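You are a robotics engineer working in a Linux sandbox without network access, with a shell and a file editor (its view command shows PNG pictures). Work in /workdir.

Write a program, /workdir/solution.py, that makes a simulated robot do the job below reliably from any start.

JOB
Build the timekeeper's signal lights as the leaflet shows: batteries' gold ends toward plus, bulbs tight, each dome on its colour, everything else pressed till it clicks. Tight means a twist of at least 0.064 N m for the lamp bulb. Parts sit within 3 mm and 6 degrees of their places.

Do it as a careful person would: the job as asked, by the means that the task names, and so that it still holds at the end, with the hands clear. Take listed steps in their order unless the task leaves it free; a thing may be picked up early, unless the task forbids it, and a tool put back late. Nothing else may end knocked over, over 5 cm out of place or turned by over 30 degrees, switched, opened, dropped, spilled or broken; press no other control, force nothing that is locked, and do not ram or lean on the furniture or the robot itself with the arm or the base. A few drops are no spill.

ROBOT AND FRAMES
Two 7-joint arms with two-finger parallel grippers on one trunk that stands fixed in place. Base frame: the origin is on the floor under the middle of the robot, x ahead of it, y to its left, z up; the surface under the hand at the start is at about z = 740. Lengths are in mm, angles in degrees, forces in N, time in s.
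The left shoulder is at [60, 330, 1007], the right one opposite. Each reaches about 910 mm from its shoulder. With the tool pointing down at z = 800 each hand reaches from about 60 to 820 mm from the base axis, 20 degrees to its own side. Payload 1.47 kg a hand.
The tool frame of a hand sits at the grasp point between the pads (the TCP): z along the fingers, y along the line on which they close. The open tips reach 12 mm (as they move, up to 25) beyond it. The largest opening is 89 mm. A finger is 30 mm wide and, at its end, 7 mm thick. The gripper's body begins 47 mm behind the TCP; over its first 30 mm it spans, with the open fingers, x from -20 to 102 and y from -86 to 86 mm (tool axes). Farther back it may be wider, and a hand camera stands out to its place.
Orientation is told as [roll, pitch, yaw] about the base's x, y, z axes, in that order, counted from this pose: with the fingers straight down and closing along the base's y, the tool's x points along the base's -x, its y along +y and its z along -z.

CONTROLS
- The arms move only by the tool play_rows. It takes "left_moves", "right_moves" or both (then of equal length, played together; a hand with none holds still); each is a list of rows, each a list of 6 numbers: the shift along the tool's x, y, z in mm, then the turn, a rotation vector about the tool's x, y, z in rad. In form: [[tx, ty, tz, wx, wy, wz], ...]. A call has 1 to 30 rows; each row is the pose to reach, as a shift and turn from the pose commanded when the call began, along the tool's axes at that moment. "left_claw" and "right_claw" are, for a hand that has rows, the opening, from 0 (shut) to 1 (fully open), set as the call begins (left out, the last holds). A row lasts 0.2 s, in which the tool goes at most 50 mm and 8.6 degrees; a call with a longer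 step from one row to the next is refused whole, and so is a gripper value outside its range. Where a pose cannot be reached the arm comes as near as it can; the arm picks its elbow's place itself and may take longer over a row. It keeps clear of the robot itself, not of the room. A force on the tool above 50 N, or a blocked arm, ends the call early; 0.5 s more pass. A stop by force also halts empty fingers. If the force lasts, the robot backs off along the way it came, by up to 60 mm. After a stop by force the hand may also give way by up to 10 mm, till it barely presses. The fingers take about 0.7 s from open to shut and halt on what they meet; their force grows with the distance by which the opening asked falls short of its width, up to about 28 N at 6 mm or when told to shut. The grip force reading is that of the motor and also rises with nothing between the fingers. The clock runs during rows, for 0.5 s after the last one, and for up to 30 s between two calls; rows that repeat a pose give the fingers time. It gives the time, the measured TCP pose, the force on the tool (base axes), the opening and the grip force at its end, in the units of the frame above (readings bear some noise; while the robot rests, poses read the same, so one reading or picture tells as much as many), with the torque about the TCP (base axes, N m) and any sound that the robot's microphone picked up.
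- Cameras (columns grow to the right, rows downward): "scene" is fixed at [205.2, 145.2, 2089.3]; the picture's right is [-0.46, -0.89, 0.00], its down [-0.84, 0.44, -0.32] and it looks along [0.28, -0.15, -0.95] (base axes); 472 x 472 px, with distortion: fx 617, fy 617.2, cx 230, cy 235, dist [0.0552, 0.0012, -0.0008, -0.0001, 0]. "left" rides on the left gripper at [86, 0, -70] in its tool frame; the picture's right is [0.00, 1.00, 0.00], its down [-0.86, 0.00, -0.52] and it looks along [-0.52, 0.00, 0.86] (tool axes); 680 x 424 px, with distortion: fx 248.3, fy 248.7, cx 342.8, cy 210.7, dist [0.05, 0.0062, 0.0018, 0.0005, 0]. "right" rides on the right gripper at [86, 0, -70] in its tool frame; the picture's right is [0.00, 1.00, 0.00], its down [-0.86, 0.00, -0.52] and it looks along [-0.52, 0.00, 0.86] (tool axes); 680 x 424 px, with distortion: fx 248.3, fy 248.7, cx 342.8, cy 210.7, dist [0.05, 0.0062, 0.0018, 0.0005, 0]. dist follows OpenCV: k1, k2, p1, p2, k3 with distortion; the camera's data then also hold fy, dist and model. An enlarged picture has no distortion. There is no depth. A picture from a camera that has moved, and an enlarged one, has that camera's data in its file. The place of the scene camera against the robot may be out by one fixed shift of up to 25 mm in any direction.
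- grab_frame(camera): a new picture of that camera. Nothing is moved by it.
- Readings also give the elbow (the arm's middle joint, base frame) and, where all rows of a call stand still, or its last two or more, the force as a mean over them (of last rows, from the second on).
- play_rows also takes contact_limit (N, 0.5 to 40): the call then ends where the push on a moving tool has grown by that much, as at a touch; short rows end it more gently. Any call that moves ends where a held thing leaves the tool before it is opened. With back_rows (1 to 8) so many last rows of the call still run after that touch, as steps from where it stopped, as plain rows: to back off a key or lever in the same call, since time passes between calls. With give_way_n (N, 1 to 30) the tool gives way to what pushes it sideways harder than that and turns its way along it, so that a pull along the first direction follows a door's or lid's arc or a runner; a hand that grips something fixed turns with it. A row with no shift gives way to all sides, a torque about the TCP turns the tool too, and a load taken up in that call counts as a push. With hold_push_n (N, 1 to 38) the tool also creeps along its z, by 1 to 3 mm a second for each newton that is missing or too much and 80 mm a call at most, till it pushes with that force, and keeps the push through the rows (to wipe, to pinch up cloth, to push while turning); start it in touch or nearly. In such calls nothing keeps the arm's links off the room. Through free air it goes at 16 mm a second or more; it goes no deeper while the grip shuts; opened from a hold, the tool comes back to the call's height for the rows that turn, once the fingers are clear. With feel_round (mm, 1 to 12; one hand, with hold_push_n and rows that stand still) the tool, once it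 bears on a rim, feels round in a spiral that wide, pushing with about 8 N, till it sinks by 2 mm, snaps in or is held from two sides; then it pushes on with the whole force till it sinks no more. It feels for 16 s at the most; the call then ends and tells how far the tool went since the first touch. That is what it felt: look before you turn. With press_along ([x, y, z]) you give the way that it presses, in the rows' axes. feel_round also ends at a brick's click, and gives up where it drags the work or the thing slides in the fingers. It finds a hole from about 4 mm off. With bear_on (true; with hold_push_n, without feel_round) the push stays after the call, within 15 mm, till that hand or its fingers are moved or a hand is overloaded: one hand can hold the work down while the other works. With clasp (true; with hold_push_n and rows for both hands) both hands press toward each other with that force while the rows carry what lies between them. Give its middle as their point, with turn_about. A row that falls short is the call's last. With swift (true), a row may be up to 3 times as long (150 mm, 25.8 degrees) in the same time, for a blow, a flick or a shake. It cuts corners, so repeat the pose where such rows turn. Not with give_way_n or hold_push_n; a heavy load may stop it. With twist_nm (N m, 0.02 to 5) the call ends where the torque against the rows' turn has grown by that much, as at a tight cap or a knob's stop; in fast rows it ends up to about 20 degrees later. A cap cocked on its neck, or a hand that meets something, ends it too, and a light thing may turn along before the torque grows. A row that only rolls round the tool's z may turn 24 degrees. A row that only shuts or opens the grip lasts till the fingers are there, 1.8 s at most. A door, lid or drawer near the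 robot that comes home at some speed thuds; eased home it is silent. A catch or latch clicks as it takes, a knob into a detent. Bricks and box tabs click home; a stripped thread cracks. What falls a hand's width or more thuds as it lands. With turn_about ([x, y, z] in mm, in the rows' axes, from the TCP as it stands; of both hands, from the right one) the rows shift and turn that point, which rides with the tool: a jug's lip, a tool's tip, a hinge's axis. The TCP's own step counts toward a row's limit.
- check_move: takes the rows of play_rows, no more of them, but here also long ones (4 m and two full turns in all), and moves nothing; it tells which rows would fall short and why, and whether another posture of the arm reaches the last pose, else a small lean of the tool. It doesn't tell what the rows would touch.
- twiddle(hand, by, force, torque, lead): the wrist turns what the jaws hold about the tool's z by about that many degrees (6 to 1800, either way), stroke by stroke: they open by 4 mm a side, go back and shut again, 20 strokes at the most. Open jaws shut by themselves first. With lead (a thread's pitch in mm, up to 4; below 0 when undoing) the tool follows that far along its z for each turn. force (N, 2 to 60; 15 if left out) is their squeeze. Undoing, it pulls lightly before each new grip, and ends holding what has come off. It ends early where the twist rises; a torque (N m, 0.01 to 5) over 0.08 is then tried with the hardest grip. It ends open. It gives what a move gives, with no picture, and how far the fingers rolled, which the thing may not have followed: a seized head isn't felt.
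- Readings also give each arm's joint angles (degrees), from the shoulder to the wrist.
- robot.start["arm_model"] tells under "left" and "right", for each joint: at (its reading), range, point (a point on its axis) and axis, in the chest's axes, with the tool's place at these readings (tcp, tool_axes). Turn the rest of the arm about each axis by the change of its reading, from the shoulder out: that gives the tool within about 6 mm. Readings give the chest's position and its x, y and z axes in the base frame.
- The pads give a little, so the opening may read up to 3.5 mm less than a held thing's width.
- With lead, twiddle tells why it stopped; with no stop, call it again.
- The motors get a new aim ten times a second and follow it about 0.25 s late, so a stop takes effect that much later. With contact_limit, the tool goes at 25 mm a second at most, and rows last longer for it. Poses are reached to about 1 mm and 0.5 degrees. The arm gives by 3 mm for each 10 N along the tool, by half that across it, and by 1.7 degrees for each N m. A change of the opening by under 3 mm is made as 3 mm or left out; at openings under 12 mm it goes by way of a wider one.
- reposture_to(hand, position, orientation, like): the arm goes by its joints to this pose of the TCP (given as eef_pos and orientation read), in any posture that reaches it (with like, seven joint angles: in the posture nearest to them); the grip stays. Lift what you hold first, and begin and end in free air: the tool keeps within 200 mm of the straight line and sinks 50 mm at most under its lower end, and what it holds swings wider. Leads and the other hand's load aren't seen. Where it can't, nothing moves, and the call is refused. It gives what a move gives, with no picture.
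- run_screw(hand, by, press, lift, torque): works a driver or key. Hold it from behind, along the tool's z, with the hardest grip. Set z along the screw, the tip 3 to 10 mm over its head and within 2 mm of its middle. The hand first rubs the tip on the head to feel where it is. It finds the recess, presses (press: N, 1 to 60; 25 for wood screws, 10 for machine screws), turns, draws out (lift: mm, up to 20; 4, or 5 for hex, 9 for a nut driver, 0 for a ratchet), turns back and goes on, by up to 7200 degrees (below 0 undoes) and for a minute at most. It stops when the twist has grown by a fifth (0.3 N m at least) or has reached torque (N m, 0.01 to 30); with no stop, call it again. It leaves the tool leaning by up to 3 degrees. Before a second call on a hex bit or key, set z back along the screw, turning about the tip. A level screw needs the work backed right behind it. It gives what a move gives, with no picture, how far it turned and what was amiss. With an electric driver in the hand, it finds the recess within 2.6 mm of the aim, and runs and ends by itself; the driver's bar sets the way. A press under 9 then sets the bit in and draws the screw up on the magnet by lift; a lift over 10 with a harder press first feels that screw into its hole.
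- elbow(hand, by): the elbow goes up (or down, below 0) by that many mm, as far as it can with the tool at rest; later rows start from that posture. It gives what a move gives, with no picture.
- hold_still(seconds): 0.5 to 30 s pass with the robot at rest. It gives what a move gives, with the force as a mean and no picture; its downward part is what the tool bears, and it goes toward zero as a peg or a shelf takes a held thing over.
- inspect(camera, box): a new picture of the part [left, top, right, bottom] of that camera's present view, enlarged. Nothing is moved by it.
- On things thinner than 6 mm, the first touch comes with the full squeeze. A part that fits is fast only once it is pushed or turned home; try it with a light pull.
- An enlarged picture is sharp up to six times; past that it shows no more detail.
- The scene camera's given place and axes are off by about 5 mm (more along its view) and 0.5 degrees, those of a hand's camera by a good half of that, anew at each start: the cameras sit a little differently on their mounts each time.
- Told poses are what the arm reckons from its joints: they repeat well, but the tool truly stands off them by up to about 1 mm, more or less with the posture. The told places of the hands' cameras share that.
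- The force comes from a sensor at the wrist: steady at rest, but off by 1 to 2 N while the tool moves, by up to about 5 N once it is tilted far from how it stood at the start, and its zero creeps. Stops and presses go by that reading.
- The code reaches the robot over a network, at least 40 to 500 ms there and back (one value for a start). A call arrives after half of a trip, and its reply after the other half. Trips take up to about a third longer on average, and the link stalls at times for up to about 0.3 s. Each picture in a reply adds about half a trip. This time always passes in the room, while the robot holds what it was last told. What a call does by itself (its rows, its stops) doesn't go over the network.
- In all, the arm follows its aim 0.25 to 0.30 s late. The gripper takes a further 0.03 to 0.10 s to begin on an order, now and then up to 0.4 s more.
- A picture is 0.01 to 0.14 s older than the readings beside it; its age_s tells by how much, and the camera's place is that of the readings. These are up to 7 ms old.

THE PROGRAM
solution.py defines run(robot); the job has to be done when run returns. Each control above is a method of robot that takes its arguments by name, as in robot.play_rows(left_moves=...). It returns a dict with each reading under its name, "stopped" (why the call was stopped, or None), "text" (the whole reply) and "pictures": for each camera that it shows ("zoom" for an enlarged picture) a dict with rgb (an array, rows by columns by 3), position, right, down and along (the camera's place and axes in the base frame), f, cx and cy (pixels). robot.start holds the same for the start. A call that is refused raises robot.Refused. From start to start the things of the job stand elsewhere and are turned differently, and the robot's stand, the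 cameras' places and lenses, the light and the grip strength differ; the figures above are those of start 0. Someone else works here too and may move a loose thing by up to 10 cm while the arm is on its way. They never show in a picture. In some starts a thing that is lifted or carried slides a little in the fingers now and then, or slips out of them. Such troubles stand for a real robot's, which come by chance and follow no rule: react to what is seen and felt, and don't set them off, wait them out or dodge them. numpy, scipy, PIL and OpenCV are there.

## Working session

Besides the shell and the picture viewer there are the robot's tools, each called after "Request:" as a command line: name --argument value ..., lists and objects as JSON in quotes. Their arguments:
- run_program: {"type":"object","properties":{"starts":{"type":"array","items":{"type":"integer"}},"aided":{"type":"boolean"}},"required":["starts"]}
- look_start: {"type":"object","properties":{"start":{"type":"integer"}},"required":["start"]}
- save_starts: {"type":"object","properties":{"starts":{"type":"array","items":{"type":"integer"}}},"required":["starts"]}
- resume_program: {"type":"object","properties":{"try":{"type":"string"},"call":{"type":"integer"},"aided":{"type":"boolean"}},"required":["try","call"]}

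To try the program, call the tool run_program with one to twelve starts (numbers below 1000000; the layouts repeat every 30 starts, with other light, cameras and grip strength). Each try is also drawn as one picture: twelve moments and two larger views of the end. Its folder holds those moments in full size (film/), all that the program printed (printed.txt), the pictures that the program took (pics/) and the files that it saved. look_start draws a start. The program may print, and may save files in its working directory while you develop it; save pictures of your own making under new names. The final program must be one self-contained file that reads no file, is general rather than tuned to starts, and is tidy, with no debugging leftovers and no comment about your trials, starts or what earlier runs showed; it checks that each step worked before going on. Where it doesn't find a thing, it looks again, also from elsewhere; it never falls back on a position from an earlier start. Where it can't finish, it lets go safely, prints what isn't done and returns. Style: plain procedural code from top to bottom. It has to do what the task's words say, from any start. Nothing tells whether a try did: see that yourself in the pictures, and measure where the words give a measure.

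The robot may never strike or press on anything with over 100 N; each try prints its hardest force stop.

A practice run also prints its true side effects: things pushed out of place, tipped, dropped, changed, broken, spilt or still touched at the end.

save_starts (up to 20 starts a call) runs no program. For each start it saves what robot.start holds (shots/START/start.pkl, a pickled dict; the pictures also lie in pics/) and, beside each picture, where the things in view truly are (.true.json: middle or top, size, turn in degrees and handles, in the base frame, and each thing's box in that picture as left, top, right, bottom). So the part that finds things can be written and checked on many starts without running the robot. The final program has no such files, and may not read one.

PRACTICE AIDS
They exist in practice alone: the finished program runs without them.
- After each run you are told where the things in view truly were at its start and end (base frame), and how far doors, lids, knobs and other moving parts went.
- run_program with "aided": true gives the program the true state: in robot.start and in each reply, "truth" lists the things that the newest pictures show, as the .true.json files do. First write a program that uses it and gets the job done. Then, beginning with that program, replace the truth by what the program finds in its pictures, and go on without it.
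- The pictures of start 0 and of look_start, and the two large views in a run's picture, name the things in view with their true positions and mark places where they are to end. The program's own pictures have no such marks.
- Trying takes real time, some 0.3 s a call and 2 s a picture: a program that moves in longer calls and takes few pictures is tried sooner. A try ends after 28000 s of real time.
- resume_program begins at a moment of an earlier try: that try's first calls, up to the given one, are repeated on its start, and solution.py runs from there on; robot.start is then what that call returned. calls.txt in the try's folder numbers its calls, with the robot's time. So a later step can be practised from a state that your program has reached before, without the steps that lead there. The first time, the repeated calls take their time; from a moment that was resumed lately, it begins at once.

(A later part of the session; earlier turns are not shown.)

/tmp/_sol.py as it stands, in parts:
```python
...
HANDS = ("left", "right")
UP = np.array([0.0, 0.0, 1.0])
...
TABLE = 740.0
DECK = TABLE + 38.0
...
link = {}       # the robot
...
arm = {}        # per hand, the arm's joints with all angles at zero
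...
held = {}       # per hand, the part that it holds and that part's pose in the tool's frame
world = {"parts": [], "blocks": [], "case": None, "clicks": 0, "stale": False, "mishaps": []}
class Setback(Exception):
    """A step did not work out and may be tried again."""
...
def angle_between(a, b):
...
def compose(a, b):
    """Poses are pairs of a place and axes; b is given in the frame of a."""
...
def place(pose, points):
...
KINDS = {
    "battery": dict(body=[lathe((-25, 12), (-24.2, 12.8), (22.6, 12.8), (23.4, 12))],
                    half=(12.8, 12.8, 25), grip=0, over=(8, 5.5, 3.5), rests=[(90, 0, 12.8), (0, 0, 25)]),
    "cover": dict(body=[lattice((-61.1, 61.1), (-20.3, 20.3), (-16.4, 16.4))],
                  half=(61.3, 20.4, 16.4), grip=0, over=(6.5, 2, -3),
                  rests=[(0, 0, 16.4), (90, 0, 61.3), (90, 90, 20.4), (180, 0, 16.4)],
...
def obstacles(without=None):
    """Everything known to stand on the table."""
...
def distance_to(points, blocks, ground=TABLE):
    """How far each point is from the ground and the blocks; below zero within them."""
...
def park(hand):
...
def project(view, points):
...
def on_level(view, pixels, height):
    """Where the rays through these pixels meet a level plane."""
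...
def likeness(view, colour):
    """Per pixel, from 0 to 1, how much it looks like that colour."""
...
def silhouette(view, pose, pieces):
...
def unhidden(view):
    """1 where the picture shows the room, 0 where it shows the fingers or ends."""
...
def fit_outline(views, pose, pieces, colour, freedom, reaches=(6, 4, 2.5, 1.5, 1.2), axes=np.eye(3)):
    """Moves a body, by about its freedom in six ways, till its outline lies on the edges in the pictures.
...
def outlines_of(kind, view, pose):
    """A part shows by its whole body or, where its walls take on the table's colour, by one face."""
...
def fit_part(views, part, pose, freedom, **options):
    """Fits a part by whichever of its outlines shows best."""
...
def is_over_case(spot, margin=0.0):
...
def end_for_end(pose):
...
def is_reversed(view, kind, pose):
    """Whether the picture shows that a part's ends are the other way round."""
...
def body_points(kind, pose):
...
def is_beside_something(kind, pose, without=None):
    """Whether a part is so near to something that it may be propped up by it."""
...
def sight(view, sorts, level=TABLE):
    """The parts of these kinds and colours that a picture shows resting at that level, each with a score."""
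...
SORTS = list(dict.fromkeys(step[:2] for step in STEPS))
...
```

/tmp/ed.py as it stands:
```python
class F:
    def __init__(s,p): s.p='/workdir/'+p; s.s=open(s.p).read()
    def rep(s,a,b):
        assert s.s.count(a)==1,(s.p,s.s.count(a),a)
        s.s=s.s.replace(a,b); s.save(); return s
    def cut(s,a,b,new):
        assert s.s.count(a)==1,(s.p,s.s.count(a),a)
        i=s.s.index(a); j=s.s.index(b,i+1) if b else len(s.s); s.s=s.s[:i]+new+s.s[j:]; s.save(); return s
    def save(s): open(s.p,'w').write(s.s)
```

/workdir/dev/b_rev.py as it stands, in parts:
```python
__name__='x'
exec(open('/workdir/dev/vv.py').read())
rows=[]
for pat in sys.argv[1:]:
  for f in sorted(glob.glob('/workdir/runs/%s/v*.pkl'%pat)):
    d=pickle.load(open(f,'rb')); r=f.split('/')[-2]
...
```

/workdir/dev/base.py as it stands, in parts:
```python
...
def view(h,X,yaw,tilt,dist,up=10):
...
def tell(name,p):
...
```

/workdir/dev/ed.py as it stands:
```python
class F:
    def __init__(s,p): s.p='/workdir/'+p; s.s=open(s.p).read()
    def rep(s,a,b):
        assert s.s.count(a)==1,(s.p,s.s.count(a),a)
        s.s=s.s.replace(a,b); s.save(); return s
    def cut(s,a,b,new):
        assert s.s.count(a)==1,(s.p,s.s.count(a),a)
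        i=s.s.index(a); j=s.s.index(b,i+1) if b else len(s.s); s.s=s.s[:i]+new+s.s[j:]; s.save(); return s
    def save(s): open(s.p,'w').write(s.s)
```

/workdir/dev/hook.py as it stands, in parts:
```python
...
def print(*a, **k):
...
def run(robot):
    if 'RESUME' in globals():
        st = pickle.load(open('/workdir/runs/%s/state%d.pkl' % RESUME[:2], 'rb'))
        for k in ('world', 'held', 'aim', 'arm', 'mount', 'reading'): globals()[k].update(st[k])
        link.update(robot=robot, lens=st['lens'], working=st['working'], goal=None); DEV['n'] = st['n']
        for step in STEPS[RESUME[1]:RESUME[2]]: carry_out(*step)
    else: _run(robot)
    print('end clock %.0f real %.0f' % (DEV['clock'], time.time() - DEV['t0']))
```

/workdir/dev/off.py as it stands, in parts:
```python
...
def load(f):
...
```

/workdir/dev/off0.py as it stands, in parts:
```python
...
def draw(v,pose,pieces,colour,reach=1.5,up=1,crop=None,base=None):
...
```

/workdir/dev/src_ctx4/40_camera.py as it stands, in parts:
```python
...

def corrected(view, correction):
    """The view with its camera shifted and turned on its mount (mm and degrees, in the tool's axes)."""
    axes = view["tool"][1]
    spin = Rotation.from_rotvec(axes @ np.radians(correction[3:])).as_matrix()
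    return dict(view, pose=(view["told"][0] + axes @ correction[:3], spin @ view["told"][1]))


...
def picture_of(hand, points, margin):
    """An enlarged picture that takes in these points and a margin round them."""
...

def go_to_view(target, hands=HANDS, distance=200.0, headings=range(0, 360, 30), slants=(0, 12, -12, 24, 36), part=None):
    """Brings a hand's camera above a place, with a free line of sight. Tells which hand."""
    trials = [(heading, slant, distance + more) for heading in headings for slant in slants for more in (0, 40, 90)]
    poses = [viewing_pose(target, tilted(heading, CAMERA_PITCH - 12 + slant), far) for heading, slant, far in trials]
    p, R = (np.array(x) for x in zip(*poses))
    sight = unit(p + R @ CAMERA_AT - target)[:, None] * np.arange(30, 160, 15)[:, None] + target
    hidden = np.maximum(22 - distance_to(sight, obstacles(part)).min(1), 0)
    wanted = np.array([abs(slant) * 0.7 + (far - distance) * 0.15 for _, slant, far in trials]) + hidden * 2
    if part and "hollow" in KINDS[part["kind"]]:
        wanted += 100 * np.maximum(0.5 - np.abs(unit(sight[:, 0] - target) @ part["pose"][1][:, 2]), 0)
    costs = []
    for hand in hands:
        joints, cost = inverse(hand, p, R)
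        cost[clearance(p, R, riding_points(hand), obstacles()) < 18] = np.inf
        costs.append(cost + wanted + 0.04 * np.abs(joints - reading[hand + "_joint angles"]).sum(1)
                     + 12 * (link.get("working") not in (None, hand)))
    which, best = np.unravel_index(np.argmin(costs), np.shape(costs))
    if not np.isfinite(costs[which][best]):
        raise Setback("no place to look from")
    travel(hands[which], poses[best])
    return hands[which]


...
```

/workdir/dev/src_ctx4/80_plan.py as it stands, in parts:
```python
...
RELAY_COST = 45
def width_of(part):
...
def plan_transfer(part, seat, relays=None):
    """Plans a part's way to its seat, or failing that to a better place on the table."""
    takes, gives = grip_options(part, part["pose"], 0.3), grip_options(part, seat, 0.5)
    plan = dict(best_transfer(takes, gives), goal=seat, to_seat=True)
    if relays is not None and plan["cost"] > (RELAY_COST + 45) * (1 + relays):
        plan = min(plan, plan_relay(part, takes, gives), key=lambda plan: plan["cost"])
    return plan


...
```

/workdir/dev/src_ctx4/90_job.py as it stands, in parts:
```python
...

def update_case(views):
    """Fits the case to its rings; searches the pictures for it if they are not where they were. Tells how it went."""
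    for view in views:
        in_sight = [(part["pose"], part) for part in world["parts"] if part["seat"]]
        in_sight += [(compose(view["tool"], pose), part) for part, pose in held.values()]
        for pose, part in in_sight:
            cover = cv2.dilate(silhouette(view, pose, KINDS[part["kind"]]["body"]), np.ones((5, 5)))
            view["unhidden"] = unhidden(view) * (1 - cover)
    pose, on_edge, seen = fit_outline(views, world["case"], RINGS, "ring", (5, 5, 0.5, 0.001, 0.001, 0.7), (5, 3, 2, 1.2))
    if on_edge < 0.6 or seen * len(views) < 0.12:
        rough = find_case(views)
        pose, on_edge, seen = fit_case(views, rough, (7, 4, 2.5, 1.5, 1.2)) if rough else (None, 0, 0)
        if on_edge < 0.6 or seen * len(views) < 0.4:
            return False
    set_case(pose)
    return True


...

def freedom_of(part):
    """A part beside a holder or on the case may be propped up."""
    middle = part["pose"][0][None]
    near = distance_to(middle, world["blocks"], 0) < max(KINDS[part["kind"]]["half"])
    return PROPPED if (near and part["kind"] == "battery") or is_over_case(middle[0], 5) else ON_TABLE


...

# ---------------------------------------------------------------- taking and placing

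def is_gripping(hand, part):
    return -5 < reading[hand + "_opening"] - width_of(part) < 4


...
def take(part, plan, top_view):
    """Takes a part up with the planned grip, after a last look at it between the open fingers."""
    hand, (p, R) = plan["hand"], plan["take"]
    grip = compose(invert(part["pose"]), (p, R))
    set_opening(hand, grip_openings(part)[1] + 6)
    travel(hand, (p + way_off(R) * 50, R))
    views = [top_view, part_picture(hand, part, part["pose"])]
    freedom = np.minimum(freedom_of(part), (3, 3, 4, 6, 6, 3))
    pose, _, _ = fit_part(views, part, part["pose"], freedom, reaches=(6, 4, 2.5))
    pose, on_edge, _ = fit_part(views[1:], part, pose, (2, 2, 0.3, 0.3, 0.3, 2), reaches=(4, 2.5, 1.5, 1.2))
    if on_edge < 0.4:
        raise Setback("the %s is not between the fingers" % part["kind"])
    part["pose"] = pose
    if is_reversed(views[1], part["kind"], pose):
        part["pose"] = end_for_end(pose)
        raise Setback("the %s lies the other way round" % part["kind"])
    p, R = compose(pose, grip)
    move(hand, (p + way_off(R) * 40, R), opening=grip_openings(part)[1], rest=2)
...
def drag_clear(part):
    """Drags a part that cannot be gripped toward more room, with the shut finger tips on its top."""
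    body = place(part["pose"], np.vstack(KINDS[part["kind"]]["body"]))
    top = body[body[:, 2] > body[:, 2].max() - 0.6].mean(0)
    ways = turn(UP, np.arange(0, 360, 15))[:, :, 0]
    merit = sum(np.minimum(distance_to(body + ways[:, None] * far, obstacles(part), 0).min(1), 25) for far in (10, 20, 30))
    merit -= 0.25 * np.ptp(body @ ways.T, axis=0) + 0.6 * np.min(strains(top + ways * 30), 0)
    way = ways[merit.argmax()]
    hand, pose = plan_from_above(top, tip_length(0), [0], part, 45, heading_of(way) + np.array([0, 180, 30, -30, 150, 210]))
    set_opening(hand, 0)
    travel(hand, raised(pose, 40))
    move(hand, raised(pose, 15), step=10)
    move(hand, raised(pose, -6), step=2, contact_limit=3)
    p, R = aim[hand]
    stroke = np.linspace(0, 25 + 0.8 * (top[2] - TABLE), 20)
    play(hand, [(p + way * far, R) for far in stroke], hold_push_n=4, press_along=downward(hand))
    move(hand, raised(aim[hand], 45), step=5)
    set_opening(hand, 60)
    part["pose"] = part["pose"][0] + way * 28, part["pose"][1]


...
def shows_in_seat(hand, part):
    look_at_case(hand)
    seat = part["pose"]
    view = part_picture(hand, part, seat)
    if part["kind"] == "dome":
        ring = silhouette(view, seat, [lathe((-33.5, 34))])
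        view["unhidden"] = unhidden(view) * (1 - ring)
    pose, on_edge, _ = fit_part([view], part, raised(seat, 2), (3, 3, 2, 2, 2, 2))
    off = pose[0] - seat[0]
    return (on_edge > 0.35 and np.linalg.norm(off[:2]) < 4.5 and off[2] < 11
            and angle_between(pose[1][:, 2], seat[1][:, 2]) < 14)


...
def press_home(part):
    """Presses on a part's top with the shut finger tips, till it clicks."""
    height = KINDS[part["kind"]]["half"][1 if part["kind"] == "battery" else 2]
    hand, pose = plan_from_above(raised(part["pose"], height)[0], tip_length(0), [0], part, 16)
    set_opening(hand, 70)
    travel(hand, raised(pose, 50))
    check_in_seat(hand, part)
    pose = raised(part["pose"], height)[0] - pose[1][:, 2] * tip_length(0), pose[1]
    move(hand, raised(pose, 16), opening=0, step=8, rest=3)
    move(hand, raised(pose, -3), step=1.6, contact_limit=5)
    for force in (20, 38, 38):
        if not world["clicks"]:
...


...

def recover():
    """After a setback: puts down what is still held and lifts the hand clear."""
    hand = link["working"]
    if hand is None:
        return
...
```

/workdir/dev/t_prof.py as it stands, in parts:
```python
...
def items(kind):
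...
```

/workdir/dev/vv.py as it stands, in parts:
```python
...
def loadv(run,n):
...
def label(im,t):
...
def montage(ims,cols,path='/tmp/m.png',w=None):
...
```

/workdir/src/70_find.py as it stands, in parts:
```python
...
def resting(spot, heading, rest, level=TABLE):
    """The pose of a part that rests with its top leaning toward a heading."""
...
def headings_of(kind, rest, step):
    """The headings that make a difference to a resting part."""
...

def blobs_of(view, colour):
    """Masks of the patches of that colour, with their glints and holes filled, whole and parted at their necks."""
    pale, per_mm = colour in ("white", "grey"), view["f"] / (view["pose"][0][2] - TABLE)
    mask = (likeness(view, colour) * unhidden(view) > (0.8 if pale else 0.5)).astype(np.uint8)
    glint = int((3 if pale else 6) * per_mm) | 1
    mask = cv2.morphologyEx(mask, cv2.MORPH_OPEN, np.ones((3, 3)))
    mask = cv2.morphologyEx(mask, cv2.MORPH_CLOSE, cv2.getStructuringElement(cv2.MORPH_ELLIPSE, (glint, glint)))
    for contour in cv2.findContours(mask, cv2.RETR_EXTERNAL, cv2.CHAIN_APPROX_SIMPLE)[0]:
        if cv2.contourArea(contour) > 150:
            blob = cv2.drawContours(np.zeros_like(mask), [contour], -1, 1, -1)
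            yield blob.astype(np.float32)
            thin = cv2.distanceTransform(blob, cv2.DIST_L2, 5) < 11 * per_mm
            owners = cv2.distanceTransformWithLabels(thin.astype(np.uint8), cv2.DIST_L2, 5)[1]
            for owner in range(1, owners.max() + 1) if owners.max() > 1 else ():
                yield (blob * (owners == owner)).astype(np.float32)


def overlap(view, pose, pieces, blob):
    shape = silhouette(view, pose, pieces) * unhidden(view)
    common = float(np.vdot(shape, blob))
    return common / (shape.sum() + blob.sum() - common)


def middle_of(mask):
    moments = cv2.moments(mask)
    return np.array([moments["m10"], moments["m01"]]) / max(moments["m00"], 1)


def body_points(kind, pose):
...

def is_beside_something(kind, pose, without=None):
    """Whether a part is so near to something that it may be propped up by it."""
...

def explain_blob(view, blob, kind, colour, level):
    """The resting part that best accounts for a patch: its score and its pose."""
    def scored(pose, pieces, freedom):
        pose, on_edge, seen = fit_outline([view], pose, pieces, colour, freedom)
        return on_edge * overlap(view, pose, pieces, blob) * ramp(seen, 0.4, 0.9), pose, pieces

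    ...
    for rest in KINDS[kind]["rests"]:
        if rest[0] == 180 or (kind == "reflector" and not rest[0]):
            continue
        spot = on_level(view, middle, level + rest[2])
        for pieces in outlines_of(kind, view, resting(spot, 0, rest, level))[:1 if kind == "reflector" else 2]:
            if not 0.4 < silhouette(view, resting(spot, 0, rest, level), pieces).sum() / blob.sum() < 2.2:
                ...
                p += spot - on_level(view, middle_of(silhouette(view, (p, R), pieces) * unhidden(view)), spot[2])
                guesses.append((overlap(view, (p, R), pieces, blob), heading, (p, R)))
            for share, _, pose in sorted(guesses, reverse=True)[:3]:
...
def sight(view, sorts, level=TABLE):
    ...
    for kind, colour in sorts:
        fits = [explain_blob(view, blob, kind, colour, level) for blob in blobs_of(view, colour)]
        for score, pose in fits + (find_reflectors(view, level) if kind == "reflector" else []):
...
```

```bash
cd /workdir; cat > dev/t_sight.py <<'E'
__name__='x'
exec(open('/workdir/dev/vv.py').read())
def world_at(r,d):
    st=pickle.load(open('/workdir/runs/%s/state%d.pkl'%(r,d['step']),'rb')); world.update(st['world']); world['parts']=d['parts']; world['case']=d['case']; arm.update(st['arm'])
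for a in sys.argv[1:]:
    r,kind,ns=a.split(':'); r=r.replace('/','_start'); lo,hi=([int(x) for x in ns.split('-')]*2)[:2]
    for f in sorted(glob.glob('/workdir/runs/%s/v*.pkl'%r)):
        n=int(f[-8:-4])
        if not lo<=n<=hi: continue
        d=loadv(r,n); world_at(r,d); world['parts']=[p for p in world['parts'] if p['seat'] or p['kind']!=kind]; t0=time.time()
        S=[p for lv in(TABLE,DECK) for p in sight(d['view'],[s for s in SORTS if s[0]==kind],lv)]
        print(r,n,d['who'],[(t['centre'],t['tilt']) for t in d['truth'] if t['name'].split()[-1]==kind and not is_over_case(np.array(t['centre']))],'|',['%s t%d %.2f'%(p['pose'][0].round(),angle_between(p['pose'][1][:,2],UP),p['score']) for p in S],'%.1fs'%(time.time()-t0))
E
python3 dev/t_sight.py 018/5:bulb:520-570 020/12:reflector:404-430 020/10:cover:185-250 020/0:cover:60-102
```

```text
018_start5 521 survey [([786.0, 136.0, 761.0], 121)] | ['[544. -34. 790.] t76 0.36'] 0.2s
018_start5 523 survey [([786.0, 136.0, 761.0], 121)] | ['[609. 130. 790.] t75 0.38', '[610. -35. 790.] t76 0.34', '[537. -36. 790.] t75 0.30'] 0.5s
018_start5 525 survey [([786.0, 136.0, 761.0], 121)] | ['[768. 133. 752.] t75 0.37', '[613. -31. 790.] t75 0.37'] 0.5s
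018_start5 530 survey [([786.0, 136.0, 761.0], 121)] | [] 0.2s
018_start5 532 survey [([786.0, 136.0, 761.0], 121)] | ['[541. -25. 790.] t75 0.34'] 0.3s
018_start5 534 survey [([786.0, 136.0, 761.0], 121)] | ['[537. -67. 790.] t75 0.34'] 0.3s
018_start5 537 survey [([786.0, 136.0, 761.0], 121)] | [] 0.1s
018_start5 539 survey [([786.0, 136.0, 761.0], 121)] | ['[610.  45. 790.] t75 0.32', '[608. 125. 790.] t75 0.31', '[612. -29. 790.] t75 0.30'] 0.5s
018_start5 541 survey [([786.0, 136.0, 761.0], 121)] | ['[535. -37. 790.] t75 0.36', '[614. -31. 790.] t75 0.34'] 0.6s
018_start5 543 locate [([786.0, 136.0, 761.0], 121)] | [] 0.4s
018_start5 549 survey [([786.0, 136.0, 761.0], 121)] | [] 0.2s
018_start5 551 survey [([786.0, 136.0, 761.0], 121)] | ['[538. -25. 790.] t75 0.32'] 0.3s
018_start5 553 survey [([786.0, 136.0, 761.0], 121)] | ['[538. -65. 790.] t76 0.35'] 0.4s
018_start5 556 survey [([786.0, 136.0, 761.0], 121)] | [] 0.2s
018_start5 558 survey [([786.0, 136.0, 761.0], 121)] | ['[611.  46. 790.] t75 0.32', '[614. -30. 790.] t75 0.32', '[607. 126. 790.] t75 0.30'] 0.5s
018_start5 560 survey [([786.0, 136.0, 761.0], 121)] | ['[535. -37. 790.] t75 0.36', '[615. -35. 790.] t75 0.32'] 0.5s
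018_start5 562 locate [([786.0, 136.0, 761.0], 121)] | [] 0.5s
018_start5 567 survey [([786.0, 136.0, 761.0], 121)] | [] 0.2s
018_start5 569 survey [([786.0, 136.0, 761.0], 121)] | ['[536. -28. 790.] t75 0.31'] 0.3s
020_start12 404 locate [([626.0, -286.0, 748.0], 0)] | ['[ 626. -286.  748.] t0 0.99'] 0.4s
020_start12 407 survey [([626.0, -286.0, 748.0], 0)] | ['[ 498. -345.  761.] t90 0.41', '[531. -95. 786.] t0 0.51'] 1.5s
020_start12 410 survey [([626.0, -286.0, 748.0], 0)] | ['[ 627. -285.  748.] t0 1.00', '[ 501. -345.  760.] t89 0.38', '[ 731. -350.  760.] t89 0.32', '[608. -16. 786.] t0 0.81', '[ 609. -107.  786.] t0 0.54', '[534. -92. 786.] t0 0.52'] 1.4s
020_start12 412 survey [([626.0, -286.0, 748.0], 0)] | ['[ 629. -286.  748.] t0 0.95', '[ 631. -285.  761.] t106 0.58', '[ 738. -352.  760.] t89 0.40', '[608.  64. 786.] t0 0.83', '[608. -17. 786.] t0 0.71', '[611.  53. 799.] t89 0.44'] 1.1s
020_start12 415 survey [([626.0, -286.0, 748.0], 0)] | ['[388.  13. 760.] t89 0.38'] 0.6s
020_start12 417 survey [([626.0, -286.0, 748.0], 0)] | ['[395.  12. 761.] t89 0.35', '[608.  65. 786.] t0 0.88', '[608. -16. 786.] t0 0.60', '[607.  71. 799.] t90 0.45'] 0.8s
020_start12 419 survey [([626.0, -286.0, 748.0], 0)] | ['[608.  64. 786.] t0 0.88', '[608. -17. 786.] t0 0.63', '[611.  67. 798.] t89 0.43', '[616.  -5. 803.] t97 0.39', '[610. -74. 798.] t90 0.33'] 0.8s
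020_start12 423 locate [([626.0, -286.0, 748.0], 0)] | ['[ 627. -287.  748.] t0 0.99'] 0.6s
020_start12 427 locate [([626.0, -286.0, 748.0], 0)] | ['[ 626. -287.  748.] t0 1.00'] 0.3s
020_start10 186 survey [([631.0, 258.0, 761.0], 165)] | [] 0.1s
020_start10 189 survey [([631.0, 258.0, 761.0], 165)] | [] 0.0s
020_start10 191 survey [([631.0, 258.0, 761.0], 165)] | ['[633. 263. 760.] t90 0.54'] 0.4s
020_start10 193 survey [([631.0, 258.0, 761.0], 165)] | [] 0.2s
020_start10 196 locate [([631.0, 258.0, 761.0], 165)] | ['[632. 259. 760.] t89 0.67'] 0.4s
020_start10 199 locate [([631.0, 258.0, 761.0], 165)] | ['[631. 258. 760.] t166 0.80'] 0.4s
020_start10 202 take [([631.0, 258.0, 761.0], 165)] | ['[633. 259. 763.] t1 0.57'] 0.3s
020_start10 209 locate [([631.0, 259.0, 760.0], 171)] | ['[631. 258. 759.] t170 0.83'] 0.4s
020_start10 213 take [([631.0, 259.0, 760.0], 171)] | ['[631. 258. 759.] t170 0.80'] 0.3s
020_start10 223 look_in_hand [([650.0, 426.0, 840.0], 92)] | [] 0.0s
020_start10 231 locate [([651.0, 426.0, 801.0], 90)] | [] 0.2s
020_start10 236 survey [([651.0, 426.0, 801.0], 90)] | [] 0.1s
020_start10 239 survey [([651.0, 426.0, 801.0], 90)] | [] 0.4s
020_start10 242 survey [([651.0, 426.0, 801.0], 90)] | [] 0.1s
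020_start10 245 survey [([651.0, 426.0, 801.0], 90)] | [] 0.1s
020_start10 248 survey [([651.0, 426.0, 801.0], 90)] | [] 0.1s
020_start10 250 survey [([651.0, 426.0, 801.0], 90)] | [] 0.1sTraceback (most recent call last):
  File "/workdir/dev/t_sight.py", line 10, in <module>
    d=loadv(r,n); world_at(r,d); world['parts']=[p for p in world['parts'] if p['seat'] or p['kind']!=kind]; t0=time.time()
                  ~~~~~~~~^^^^^
  File "/workdir/dev/t_sight.py", line 4, in world_at
    st=pickle.load(open('/workdir/runs/%s/state%d.pkl'%(r,d['step']),'rb')); world.update(st['world']); world['parts']=d['parts']; world['case']=d['case']; arm.update(st['arm'])
                   ~~~~^^^^^^^^^^^^^^^^^^^^^^^^^^^^^^^^^^^^^^^^^^^^^^^^^^^
FileNotFoundError: [Errno 2] No such file or directory: '/workdir/runs/020_start0/state0.pkl'
```

```bash
cd /workdir; cat > /tmp/e.py <<'E'
exec(open('/workdir/dev/ed.py').read())
f=F('src/70_find.py')
f.cut('''        spot = on_level(view, middle, level + rest[2])
        for pieces''','''                guesses.append(''','''        rough = resting(on_level(view, middle, level + rest[2]), 0, rest, level)
        for pieces in outlines_of(kind, view, rough)[:1 if kind == "reflector" else 2]:
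            spot = on_level(view, middle, place(rough, np.vstack(pieces).mean(0))[2])
            if not 0.4 < silhouette(view, resting(spot, 0, rest, level), pieces).sum() / blob.sum() < 2.2:
                continue
            guesses = []
            for heading in headings_of(kind, rest, 12):
                p, R = resting(spot, heading, rest, level)
                p += spot - on_level(view, middle_of(silhouette(view, (p, R), pieces) * unhidden(view)), spot[2])
''')
E
python3 /tmp/e.py
sed -i "s#st=pickle.load(open('/workdir/runs/%s/state%d.pkl'%(r,d\['step'\]),'rb'))#st=pickle.load(open(sorted(glob.glob('/workdir/runs/%s/state*.pkl'%r))[0],'rb'))#; s/; t0=time.time()$/; update_case([d['view']]) if d['who']=='survey' else 0; t0=time.time()/" dev/t_sight.py
python3 dev/t_sight.py 020/10:cover:231 020/0:cover:60-85 018/5:bulb:520-545
cat > /tmp/a.py <<'E'
__name__='x'
exec(open('/workdir/dev/vv.py').read())
ims=[]
for n in (525,534,541,560,579,596):
    d=loadv('018_start5',n); v=d['view']; world['case']=d['case']
    c=project(v,[786,136,761]).astype(int); g=project(v,[777,135,755]).astype(int)
    h=int(70*v['f']/np.linalg.norm(v['pose'][0]-[786,136,761]))
    B=[b for b in blobs_of(v,'grey') if b[g[1],g[0]]]
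    b=min(B,key=np.sum); sc,p=explain_blob(v,b,'bulb','grey',TABLE); print(n,len(B),b.sum(),sc,p and p[0])
    im=v['rgb'].copy(); im[...,2]=im[...,2]*(1-b*.7)
    if p: im=draw(dict(v),p,KINDS['bulb']['body'],'grey',base=im)
    ims.append(label(cv2.resize(np.pad(im,((h,h),(h,h),(0,0)))[c[1]:c[1]+2*h,c[0]:c[0]+2*h],(300,300)),'%d'%n))
montage(ims,3)
E
python3 /tmp/a.py
```

```text
020_start10 231 locate [([651.0, 426.0, 801.0], 90)] | ['[651. 424. 801.] t89 0.54'] 0.2s
020_start0 62 shoot [([320.0, 260.0, 801.0], 90)] | [] 0.7s
020_start0 64 shoot [([320.0, 260.0, 801.0], 90)] | ['[321. 259. 801.] t89 0.86'] 0.3s
020_start0 66 locate [([320.0, 260.0, 801.0], 90)] | ['[316. 268. 801.] t90 0.32'] 0.7s
020_start0 68 locate [([320.0, 260.0, 801.0], 90)] | [] 0.6s
020_start0 72 survey [([320.0, 260.0, 801.0], 90)] | [] 0.7s
020_start0 74 survey [([320.0, 260.0, 801.0], 90)] | [] 0.5s
020_start0 76 survey [([320.0, 260.0, 801.0], 90)] | [] 0.1s
020_start0 79 survey [([320.0, 260.0, 801.0], 90)] | ['[320. 260. 801.] t90 0.54'] 0.3s
020_start0 81 survey [([320.0, 260.0, 801.0], 90)] | [] 0.1s
020_start0 83 survey [([320.0, 260.0, 801.0], 90)] | [] 0.0s
020_start0 85 locate [([320.0, 260.0, 801.0], 90)] | [] 0.7s
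018_start5 521 survey [([786.0, 136.0, 761.0], 121)] | [] 0.0s
018_start5 523 survey [([786.0, 136.0, 761.0], 121)] | [] 0.0s
018_start5 525 survey [([786.0, 136.0, 761.0], 121)] | ['[768. 132. 752.] t75 0.37'] 0.2s
018_start5 530 survey [([786.0, 136.0, 761.0], 121)] | [] 0.1s
018_start5 532 survey [([786.0, 136.0, 761.0], 121)] | [] 0.2s
018_start5 534 survey [([786.0, 136.0, 761.0], 121)] | ['[537. -67. 790.] t75 0.33'] 0.2s
018_start5 537 survey [([786.0, 136.0, 761.0], 121)] | [] 0.0s
018_start5 539 survey [([786.0, 136.0, 761.0], 121)] | [] 0.0s
018_start5 541 survey [([786.0, 136.0, 761.0], 121)] | [] 0.1s
018_start5 543 locate [([786.0, 136.0, 761.0], 121)] | [] 0.4s
525 2 808.0 0.3745421611329139 [767.69 132.4  751.6 ]
534 1 49647.0 0.0 None
541 2 47364.0 0.0 None
560 2 48247.0 0.0 None
579 2 801.0 0.394730068577089 [766.69 133.06 751.6 ]
596 2 831.0 0.36925737292218175 [767.   132.86 751.6 ]
```

View /tmp/m.png

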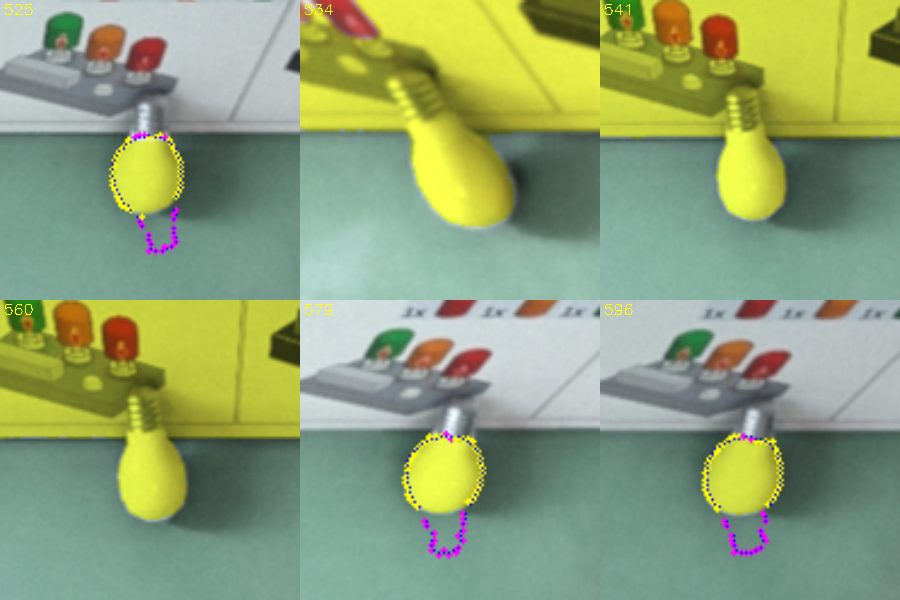

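```bash
cd /workdir; cat > /tmp/e.py <<'E'
exec(open('/workdir/dev/ed.py').read())
f=F('src/70_find.py')
f.cut('def blobs_of(','def middle_of(','''def blobs_of(view, colour):
    """The patches of that colour, with their glints and holes filled, whole and parted at their necks.

    Gives for each its mask, and a mask of where the picture can speak against a part that makes the patch.
    """
    pale, per_mm = colour in ("white", "grey"), view["f"] / (view["pose"][0][2] - TABLE)
    mask = (likeness(view, colour) * unhidden(view) > (0.8 if pale else 0.5)).astype(np.uint8)
    glint = int((3 if pale else 6) * per_mm) | 1
    mask = cv2.morphologyEx(mask, cv2.MORPH_OPEN, np.ones((3, 3)))
    mask = cv2.morphologyEx(mask, cv2.MORPH_CLOSE, cv2.getStructuringElement(cv2.MORPH_ELLIPSE, (glint, glint)))
    for contour in cv2.findContours(mask, cv2.RETR_EXTERNAL, cv2.CHAIN_APPROX_SIMPLE)[0]:
        if cv2.contourArea(contour) < 150:
            continue
        blob = cv2.drawContours(np.zeros_like(mask), [contour], -1, 1, -1)
        yield blob.astype(np.float32), unhidden(view)
        depth = cv2.distanceTransform(blob, cv2.DIST_L2, 5) / per_mm
        owners = max((cv2.distanceTransformWithLabels((depth < neck).astype(np.uint8), cv2.DIST_L2, 5)[1]
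                      for neck in (10, 12.5, 15, 18)), key=np.max)
        for owner in range(1, owners.max() + 1) if owners.max() > 1 else ():
            yield (blob * (owners == owner)).astype(np.float32), unhidden(view) * (blob * (owners != owner) == 0)


def overlap(shape, blob):
    common = float(np.vdot(shape, blob))
    return common / (shape.sum() + blob.sum() - common)


''')
f.rep('def explain_blob(view, blob, kind, colour, level):','def explain_blob(view, blob, telling, kind, colour, level):')
f.rep('on_edge * overlap(view, pose, pieces, blob) * ramp','on_edge * overlap(silhouette(view, pose, pieces) * telling, blob) * ramp')
f.rep('middle_of(silhouette(view, (p, R), pieces) * unhidden(view))','middle_of(silhouette(view, (p, R), pieces) * telling)')
f.rep('guesses.append((overlap(view, (p, R), pieces, blob), heading','guesses.append((overlap(silhouette(view, (p, R), pieces) * telling, blob), heading')
f.rep('explain_blob(view, blob, kind, colour, level) for blob in','explain_blob(view, *blob, kind, colour, level) for blob in')
E
python3 /tmp/e.py; sed -i 's/if b\[g\[1\],g\[0\]\]\]/if b[0][g[1],g[0]]]/; s/b=min(B,key=np.sum); sc,p=explain_blob(v,b,/b,tl=min(B,key=lambda b:b[0].sum()); sc,p=explain_blob(v,b,tl,/; s/world\[.case.\]=d\[.case.\]/world.update(pickle.load(open("runs\/018_start5\/state9.pkl","rb"))["world"]); world["parts"]=[]/; s/p and p\[0\])/p and (p[0],angle_between(p[1][:,2],UP)))/' /tmp/a.py; python3 /tmp/a.py
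```

```text
525 2 807.0 0.7463552858137762 (array([786.21, 135.16, 751.61]), np.float64(75.99797354632379))
534 2 48396.0 0.0 None
541 2 884.0 0.7327013780764932 (array([786.26, 137.43, 751.61]), np.float64(76.0040760541849))
560 2 868.0 0.7437945226111407 (array([786.38, 137.66, 751.61]), np.float64(76.00500382964239))
579 2 798.0 0.7211880256197911 (array([785.7 , 132.94, 751.61]), np.float64(76.00043440075633))
596 2 831.0 0.7198841318923976 (array([785.65, 133.28, 751.61]), np.float64(75.99851871956119))
```

View /tmp/m.png

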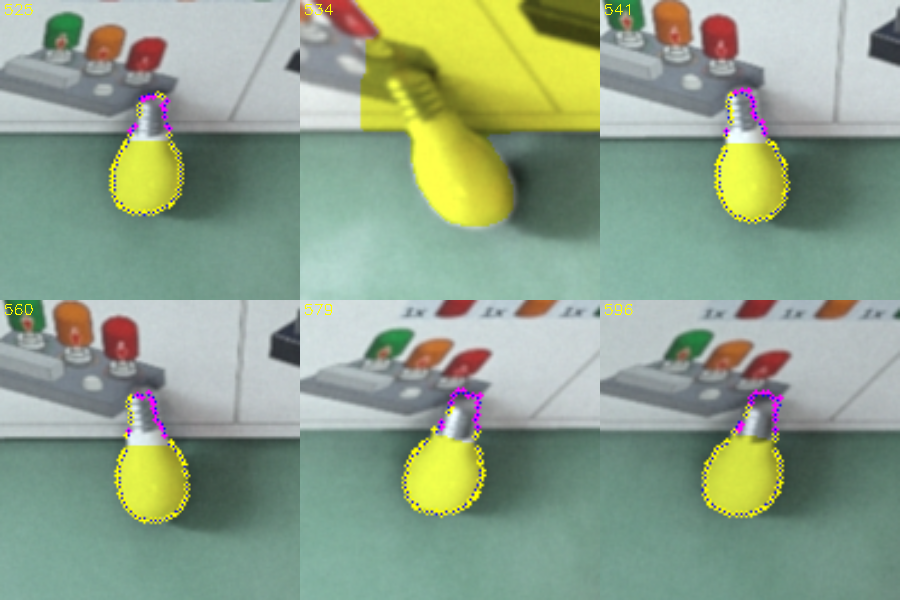

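```bash
cd /workdir; cat > /tmp/e.py <<'E'
exec(open('/workdir/dev/ed.py').read())
f=F('src/90_job.py')
f.cut('def update_case(','    pose, on_edge, seen = fit_outline(views, world["case"]','''def mask_known_parts(view):
    """Marks as hidden what the seated and the held parts cover in a picture."""
    in_sight = [(part["pose"], part) for part in world["parts"] if part["seat"]]
    in_sight += [(compose(view["tool"], pose), part) for part, pose in held.values()]
    for pose, part in in_sight:
        cover = cv2.dilate(silhouette(view, pose, KINDS[part["kind"]]["body"]), np.ones((5, 5)))
        view["unhidden"] = unhidden(view) * (1 - cover)


def update_case(views):
    """Fits the case to its rings; searches the pictures for it if they are not where they were. Tells how it went."""
    for view in views:
        mask_known_parts(view)
''')
f.cut('def freedom_of(','# ---------------------------------------------------------------- taking','''def fit_loose(views, part, pose, reaches):
    """Fits a loose part as it rests or, if that is clearly better, as propped up by what is beside it."""
    fit = fit_part(views, part, pose, (3, 3, 0.3, 0.3, 0.3, 4), reaches=reaches)
    if is_beside_something(part["kind"], pose, part):
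        propped = fit_part(views, part, pose, (3, 3, 4, 6, 6, 4), reaches=reaches)
        if propped[1] > fit[1] + 0.1 and body_points(part["kind"], propped[0])[:, 2].min() > TABLE - 2:
            return propped
    return fit


def find_again(view, part):
    """The pose of a loose part in a close picture; None if it does not show there."""
    mask_known_parts(view)
    kind, before = part["kind"], part["pose"]
    levels = (TABLE, DECK) if is_over_case(before[0], 60) else (TABLE,)
    found = [seen for level in levels for seen in sight(view, [(kind, part["colour"])], level)
             if all(other is part or np.linalg.norm(other["pose"][0] - seen["pose"][0]) > 15 for other in world["parts"])]
    pose, on_edge, in_view = fit_loose([view], part, before, (6, 4, 2.5, 1.5, 1.2))
    if part["score"] > 0.5 and on_edge * in_view > 0.65:
        found.append(dict(pose=pose, score=0.6 * on_edge * in_view))
    if not found:
        return None
    pose = max(found, key=lambda seen: seen["score"] - np.linalg.norm(seen["pose"][0] - before[0]) / 150)["pose"]
    if "hollow" in KINDS[kind] and pose[1][:, 2] @ before[1][:, 2] < -0.7:
        pose = end_for_end(pose)
    return end_for_end(pose) if is_reversed(view, kind, pose) else pose


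def locate(part):
    """Takes a close look at a loose part from above or, if it does not show, from aslant. Gives the picture."""
    misses = 0
    for _ in range(5):
        before = part["pose"]
        hand = go_to_view(before[0], HANDS, 200 + 60 * misses, slants=SLANTS[misses * 3:], part=part)
        view = picture_of(hand, before[0], 55 + 70 * misses + max(KINDS[part["kind"]]["half"]))
        part["pose"] = find_again(view, part) or before
        if part["pose"] is before:
            misses += 1
            if misses > 1:
                break
        elif np.linalg.norm(part["pose"][0] - before[0]) < 30 and abs(part["pose"][1][:, 2] @ before[1][:, 2]) > 0.7:
            part["pose"] = fit_loose([view], part, part["pose"], (3, 2, 1.2))[0]
            return view
    world["stale"] = True
    raise Setback("the %s is not where it was" % part["kind"])


''')
f.rep('''    freedom = np.minimum(freedom_of(part), (3, 3, 4, 6, 6, 3))
    pose, _, _ = fit_part(views, part, part["pose"], freedom, reaches=(6, 4, 2.5))
''','''    pose, _, _ = fit_loose(views, part, part["pose"], (6, 4, 2.5))
''')
f.rep('- width_of(part) < 4','- width_of(part) < 8')
f.rep('for force in (20, 38, 38):','for force in (15, 27, 38, 38):')
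f.rep('''    body = place(part["pose"], np.vstack(KINDS[part["kind"]]["body"]))
''','''    body = body_points(part["kind"], part["pose"])
''')
F('src/40_camera.py').rep('slants=(0, 12, -12, 24, 36), part=None):','slants=SLANTS, part=None):').rep('''cameras

def corrected''','''cameras

SLANTS = (0, 12, -12, 24, 36, -24)


def corrected''')
F('src/80_plan.py').rep('''    if relays is not None and plan["cost"]''','''    if distance_to(body_points(part["kind"], part["pose"]), obstacles(part), 0).min() < -3.5:
        plan["cost"] += 4 * RELAY_COST      # It must be propped up in a way that the picture did not tell.
    if relays is not None and plan["cost"]''')
E
python3 /tmp/e.py
python3 - <<'E'
import re,glob,collections,numpy as np
R=collections.defaultdict(list)
for f in glob.glob('/workdir/runs/0[12][80]_*/log.txt'):
    for l in open(f):
        m=re.search(r'fit shows_in_seat (\w+) d\[(.*?)\] rot (\S+) edge (\S+) seen (\S+)',l)
        if m: R[m[1]].append([float(x) for x in m[2].split()]+[float(m[3]),float(m[4]),f[14:-8]])
for k,v in R.items():
    a=np.array([x[:5] for x in v]); print(k,len(a),'edge',np.percentile(a[:,4],[0,3,10,50]),'xy',np.percentile(np.hypot(a[:,0],a[:,1]),[50,90,100]).round(1),'z',np.percentile(a[:,2],[0,50,100]),'rot',np.percentile(a[:,3],[50,90,100]))
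    print('   ',[x for x in v if x[4]<.55])
E
```

```text
battery 24 edge [0.59   0.6176 0.65   0.805 ] xy [1.4 2.2 2.5] z [0.  3.7 6.6] rot [0.9  1.27 1.5 ]
    []
cover 13 edge [0.8    0.8036 0.822  0.9   ] xy [0.5 0.9 1.2] z [-2.9 -1.4 -0.7] rot [0.5 0.7 1.7]
    []
cap 10 edge [0.91   0.9127 0.919  0.94  ] xy [0.6 1.9 2. ] z [-3.4  -2.65 -2.4 ] rot [0.4 0.5 0.5]
    []
reflector 29 edge [0.54   0.5484 0.63   0.77  ] xy [0.9 1.2 3.6] z [-2.3 -1.4  0.4] rot [0.7  2.78 4.1 ]
    [[-3.2, -0.3, -0.1, 1.4, 0.54, '018_start1']]
bulb 33 edge [0.17   0.4388 0.684  0.8   ] xy [1.2 1.7 5.3] z [0.2 2.4 3. ] rot [0.6 0.9 1.2]
    [[-1.8, 1.4, 0.5, 0.6, 0.17, '018_start5'], [-3.6, 3.9, 0.2, 0.5, 0.45, '018_start5']]
dome 21 edge [0.71  0.716 0.74  0.91 ] xy [0.7 1.2 1.5] z [-1.5 -0.1  0.9] rot [0.3 0.5 0.7]
    []
```

```bash
cd /workdir; sed -i 's/return (on_edge > 0.35 and/return (on_edge > 0.48 and/' src/90_job.py; cat > dev/b_loc.py <<'E'
__name__='x'
exec(open('/workdir/dev/vv.py').read())
rows=[]
for pat in sys.argv[1:]:
  for f in sorted(glob.glob('/workdir/runs/%s/v*.pkl'%pat)):
    d=pickle.load(open(f,'rb')); r=f.split('/')[-2]
    if d['who']!='locate': continue
    S=sorted(glob.glob('/workdir/runs/%s/state*.pkl'%r))
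    if not S: continue
    world.update(pickle.load(open(S[0],'rb'))['world']); world['parts']=d['parts']; world['case']=d['case']; part=d['part']
    v=loadv(r,d['n'])['view']; t0=time.time()
    p=find_again(v,part)
    c=[t for t in d['truth'] if t['name'].split()[-1]==part['kind'] and (part['kind']!='dome' or part['colour'] in t['name'])]
    t=min(c,key=lambda t:np.linalg.norm((p or part['pose'])[0]-t['centre'])) if c else None
    if p is None: print(r,d['n'],part['kind'],'NONE believed',part['pose'][0],'%.2f'%part['score'],t and (t['centre'],t['tilt'])); continue
    p,e,_=fit_loose([v],part,p,(3,2,1.2)); tilt=angle_between(p[1][:,2],UP)
    if t is None: print(r,d['n'],part['kind'],'no truth',p[0],tilt,e); continue
    err=p[0]-t['centre']; rows.append((np.linalg.norm(err),time.time()-t0))
    if np.linalg.norm(err)>3 or e<.6 or (part['kind']!='battery' and abs(tilt-t['tilt'])>8): print(r,d['n'],part['kind'],'err',err,'tilt %d/%d'%(tilt,t['tilt']),'edge %.2f'%e)
print(len(rows),np.percentile(rows,[50,90,100],axis=0).T)
E
python3 dev/b_loc.py '018_*' '020_*'
```

```text
018_start2 67 battery err [ 0.27  0.24 -3.11] tilt 89/7 edge 0.97
018_start5 71 battery NONE believed [663.11 230.02 752.71] 0.77 ([721.0, 167.0, 753.0], 12)
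018_start5 377 bulb NONE believed [537.99 -65.96 789.6 ] 0.41 ([402.0, 31.0, 752.0], 76)
018_start5 543 bulb NONE believed [537.3  -66.56 789.6 ] 0.34 ([613.0, 46.0, 809.0], 0)
018_start5 562 bulb NONE believed [537.8  -65.44 789.6 ] 0.35 ([613.0, 46.0, 809.0], 0)
018_start5 646 bulb NONE believed [537.38 -66.38 789.6 ] 0.35 ([613.0, 46.0, 809.0], 0)
018_start5 665 bulb NONE believed [537.53 -65.37 789.6 ] 0.38 ([613.0, 46.0, 809.0], 0)
018_start6 156 cap err [ 0.24 -2.02  4.92] tilt 179/180 edge 1.00
018_start6 194 cap no truth [560.62 469.76 755.4 ] 179.85814569350146 0.9966669575819392
018_start6 232 cap no truth [558.73 468.75 755.39] 179.74605343492954 0.995307568899187
018_start6 270 cap err [ 0.15 -1.75  4.95] tilt 179/180 edge 1.00
018_start6 308 cap err [-0.54 -0.75  4.97] tilt 179/180 edge 0.99
018_start6 345 cap err [-1.23 -1.5   4.88] tilt 179/180 edge 0.99
018_start6 382 cap no truth [343.43 -54.5  754.98] 179.57928235901957 0.9963846312321449
018_start6 419 cap err [ 0.73 -1.45  5.08] tilt 179/180 edge 1.00
020_start0 68 cover NONE believed [315.79 267.85 801.29] 0.94 ([320.0, 260.0, 801.0], 90)
020_start10 196 cover err [ 0.74  1.16 -0.43] tilt 89/165 edge 0.84
020_start11 76 battery NONE believed [568.   319.13 752.76] 0.87 ([670.0, 320.0, 753.0], 14)
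020_start14 250 cap err [-1.46 -0.76  6.28] tilt 179/180 edge 1.00
238 [[0.98 1.71 6.49]
 [0.17 0.32 0.5 ]]
```

```bash
cd /workdir; cat > /tmp/e.py <<'E'
exec(open('/workdir/dev/ed.py').read())
f=F('src/70_find.py')
f.cut('def is_beside_something(','def explain_blob(','''def is_beside_something(kind, pose):
    """Whether a part is so near to something else that it may be propped up by it."""
    others = [other for other in obstacles() if np.linalg.norm(other[0] - pose[0]) > 20]
    return distance_to(pose[0][None], others, 0)[0] < max(KINDS[kind]["half"]) + 4


''')
f.rep('if rest[0] == 180 or (kind == "reflector" and not rest[0]):','if kind == "reflector" and rest[0] != 90:')
F('src/90_job.py').rep('is_beside_something(part["kind"], pose, part)','is_beside_something(part["kind"], pose)')
E
python3 /tmp/e.py; python3 dev/b_loc.py '018_start6' '020_start1*'
```

```text
018_start6 194 cap no truth [560.79 469.83 750.  ] 179.99631482008726 1.0
018_start6 232 cap no truth [558.85 468.83 750.  ] 179.99201551241424 1.0
018_start6 382 cap no truth [343.4 -54.7 750. ] 179.9868698295829 1.0
020_start10 196 cover err [ 0.74  1.16 -0.43] tilt 89/165 edge 0.84
020_start11 76 battery NONE believed [568.   319.13 752.76] 0.87 ([670.0, 320.0, 753.0], 14)
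107 [[0.85 1.5  1.96]
 [0.18 0.36 0.56]]
```

```bash
cd /workdir; python3 - <<'E'
import re,glob,collections,numpy as np
R=collections.defaultdict(list)
for f in sorted(glob.glob('/workdir/runs/0[12][80]_*/log.txt')):
    kind=None; seq=[]
    for l in open(f):
        if l.startswith('STEP'): kind=l.split()[2]; seq=[]; early=False
        if 'snap' in l and 'press_home' not in l: early=True
        m=re.search(r'(/press_home|press_home/ease_off) play . \[(.*?)\] F\[(.*?)\] op \S+ (\{.*?\})?',l)
        if m and m[4]:
            z=float(m[2].split()[2]); F=float(m[3].split()[2]); seq.append((m[4],z,F,'snap' in l))
            if 'ease' in m[1]:
                R[kind].append((seq[0][1]+seq[0][2]*.3,z+F*.3,len(seq)-2,early,max(s[2] for s in seq))); seq=[]
for k,v in R.items():
    a=np.array(v,float); late=a[a[:,3]==0]
    print(k,len(a),'early',a[:,3].sum(),'before',np.percentile(late[:,0],[0,50,100]) if len(late) else '','after',np.percentile(a[:,1],[0,50,100]),'stages',np.bincount(a[:,2].astype(int)),'Fmax',a[:,4].max())
E
```

```text
cover 5 early 0.0 before [836.58 836.82 837.32] after [835.62 835.89 836.32] stages [0 4 1] Fmax 38.9
battery 8 early 4.0 before [837.59  837.695 837.99 ] after [829.71  830.375 830.98 ] stages [4 4] Fmax 19.6
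cap 3 early 0.0 before [826.59 827.02 827.82] after [826.13 826.33 826.68] stages [0 1 2] Fmax 38.0
dome 6 early 0.0 before [870.13  870.985 871.26 ] after [869.55 870.15 870.45] stages [0 2 4] Fmax 38.3
```

```bash
cd /workdir; cat > /tmp/e.py <<'E'
exec(open('/workdir/dev/ed.py').read())
F('src/90_job.py').rep('''        recover()
        park(link["working"])
''','''        recover()
        if link["working"]:
            park(link["working"])
''')
E
python3 /tmp/e.py; dev/build.sh dev/hook.py
```

```text
(no output)
```

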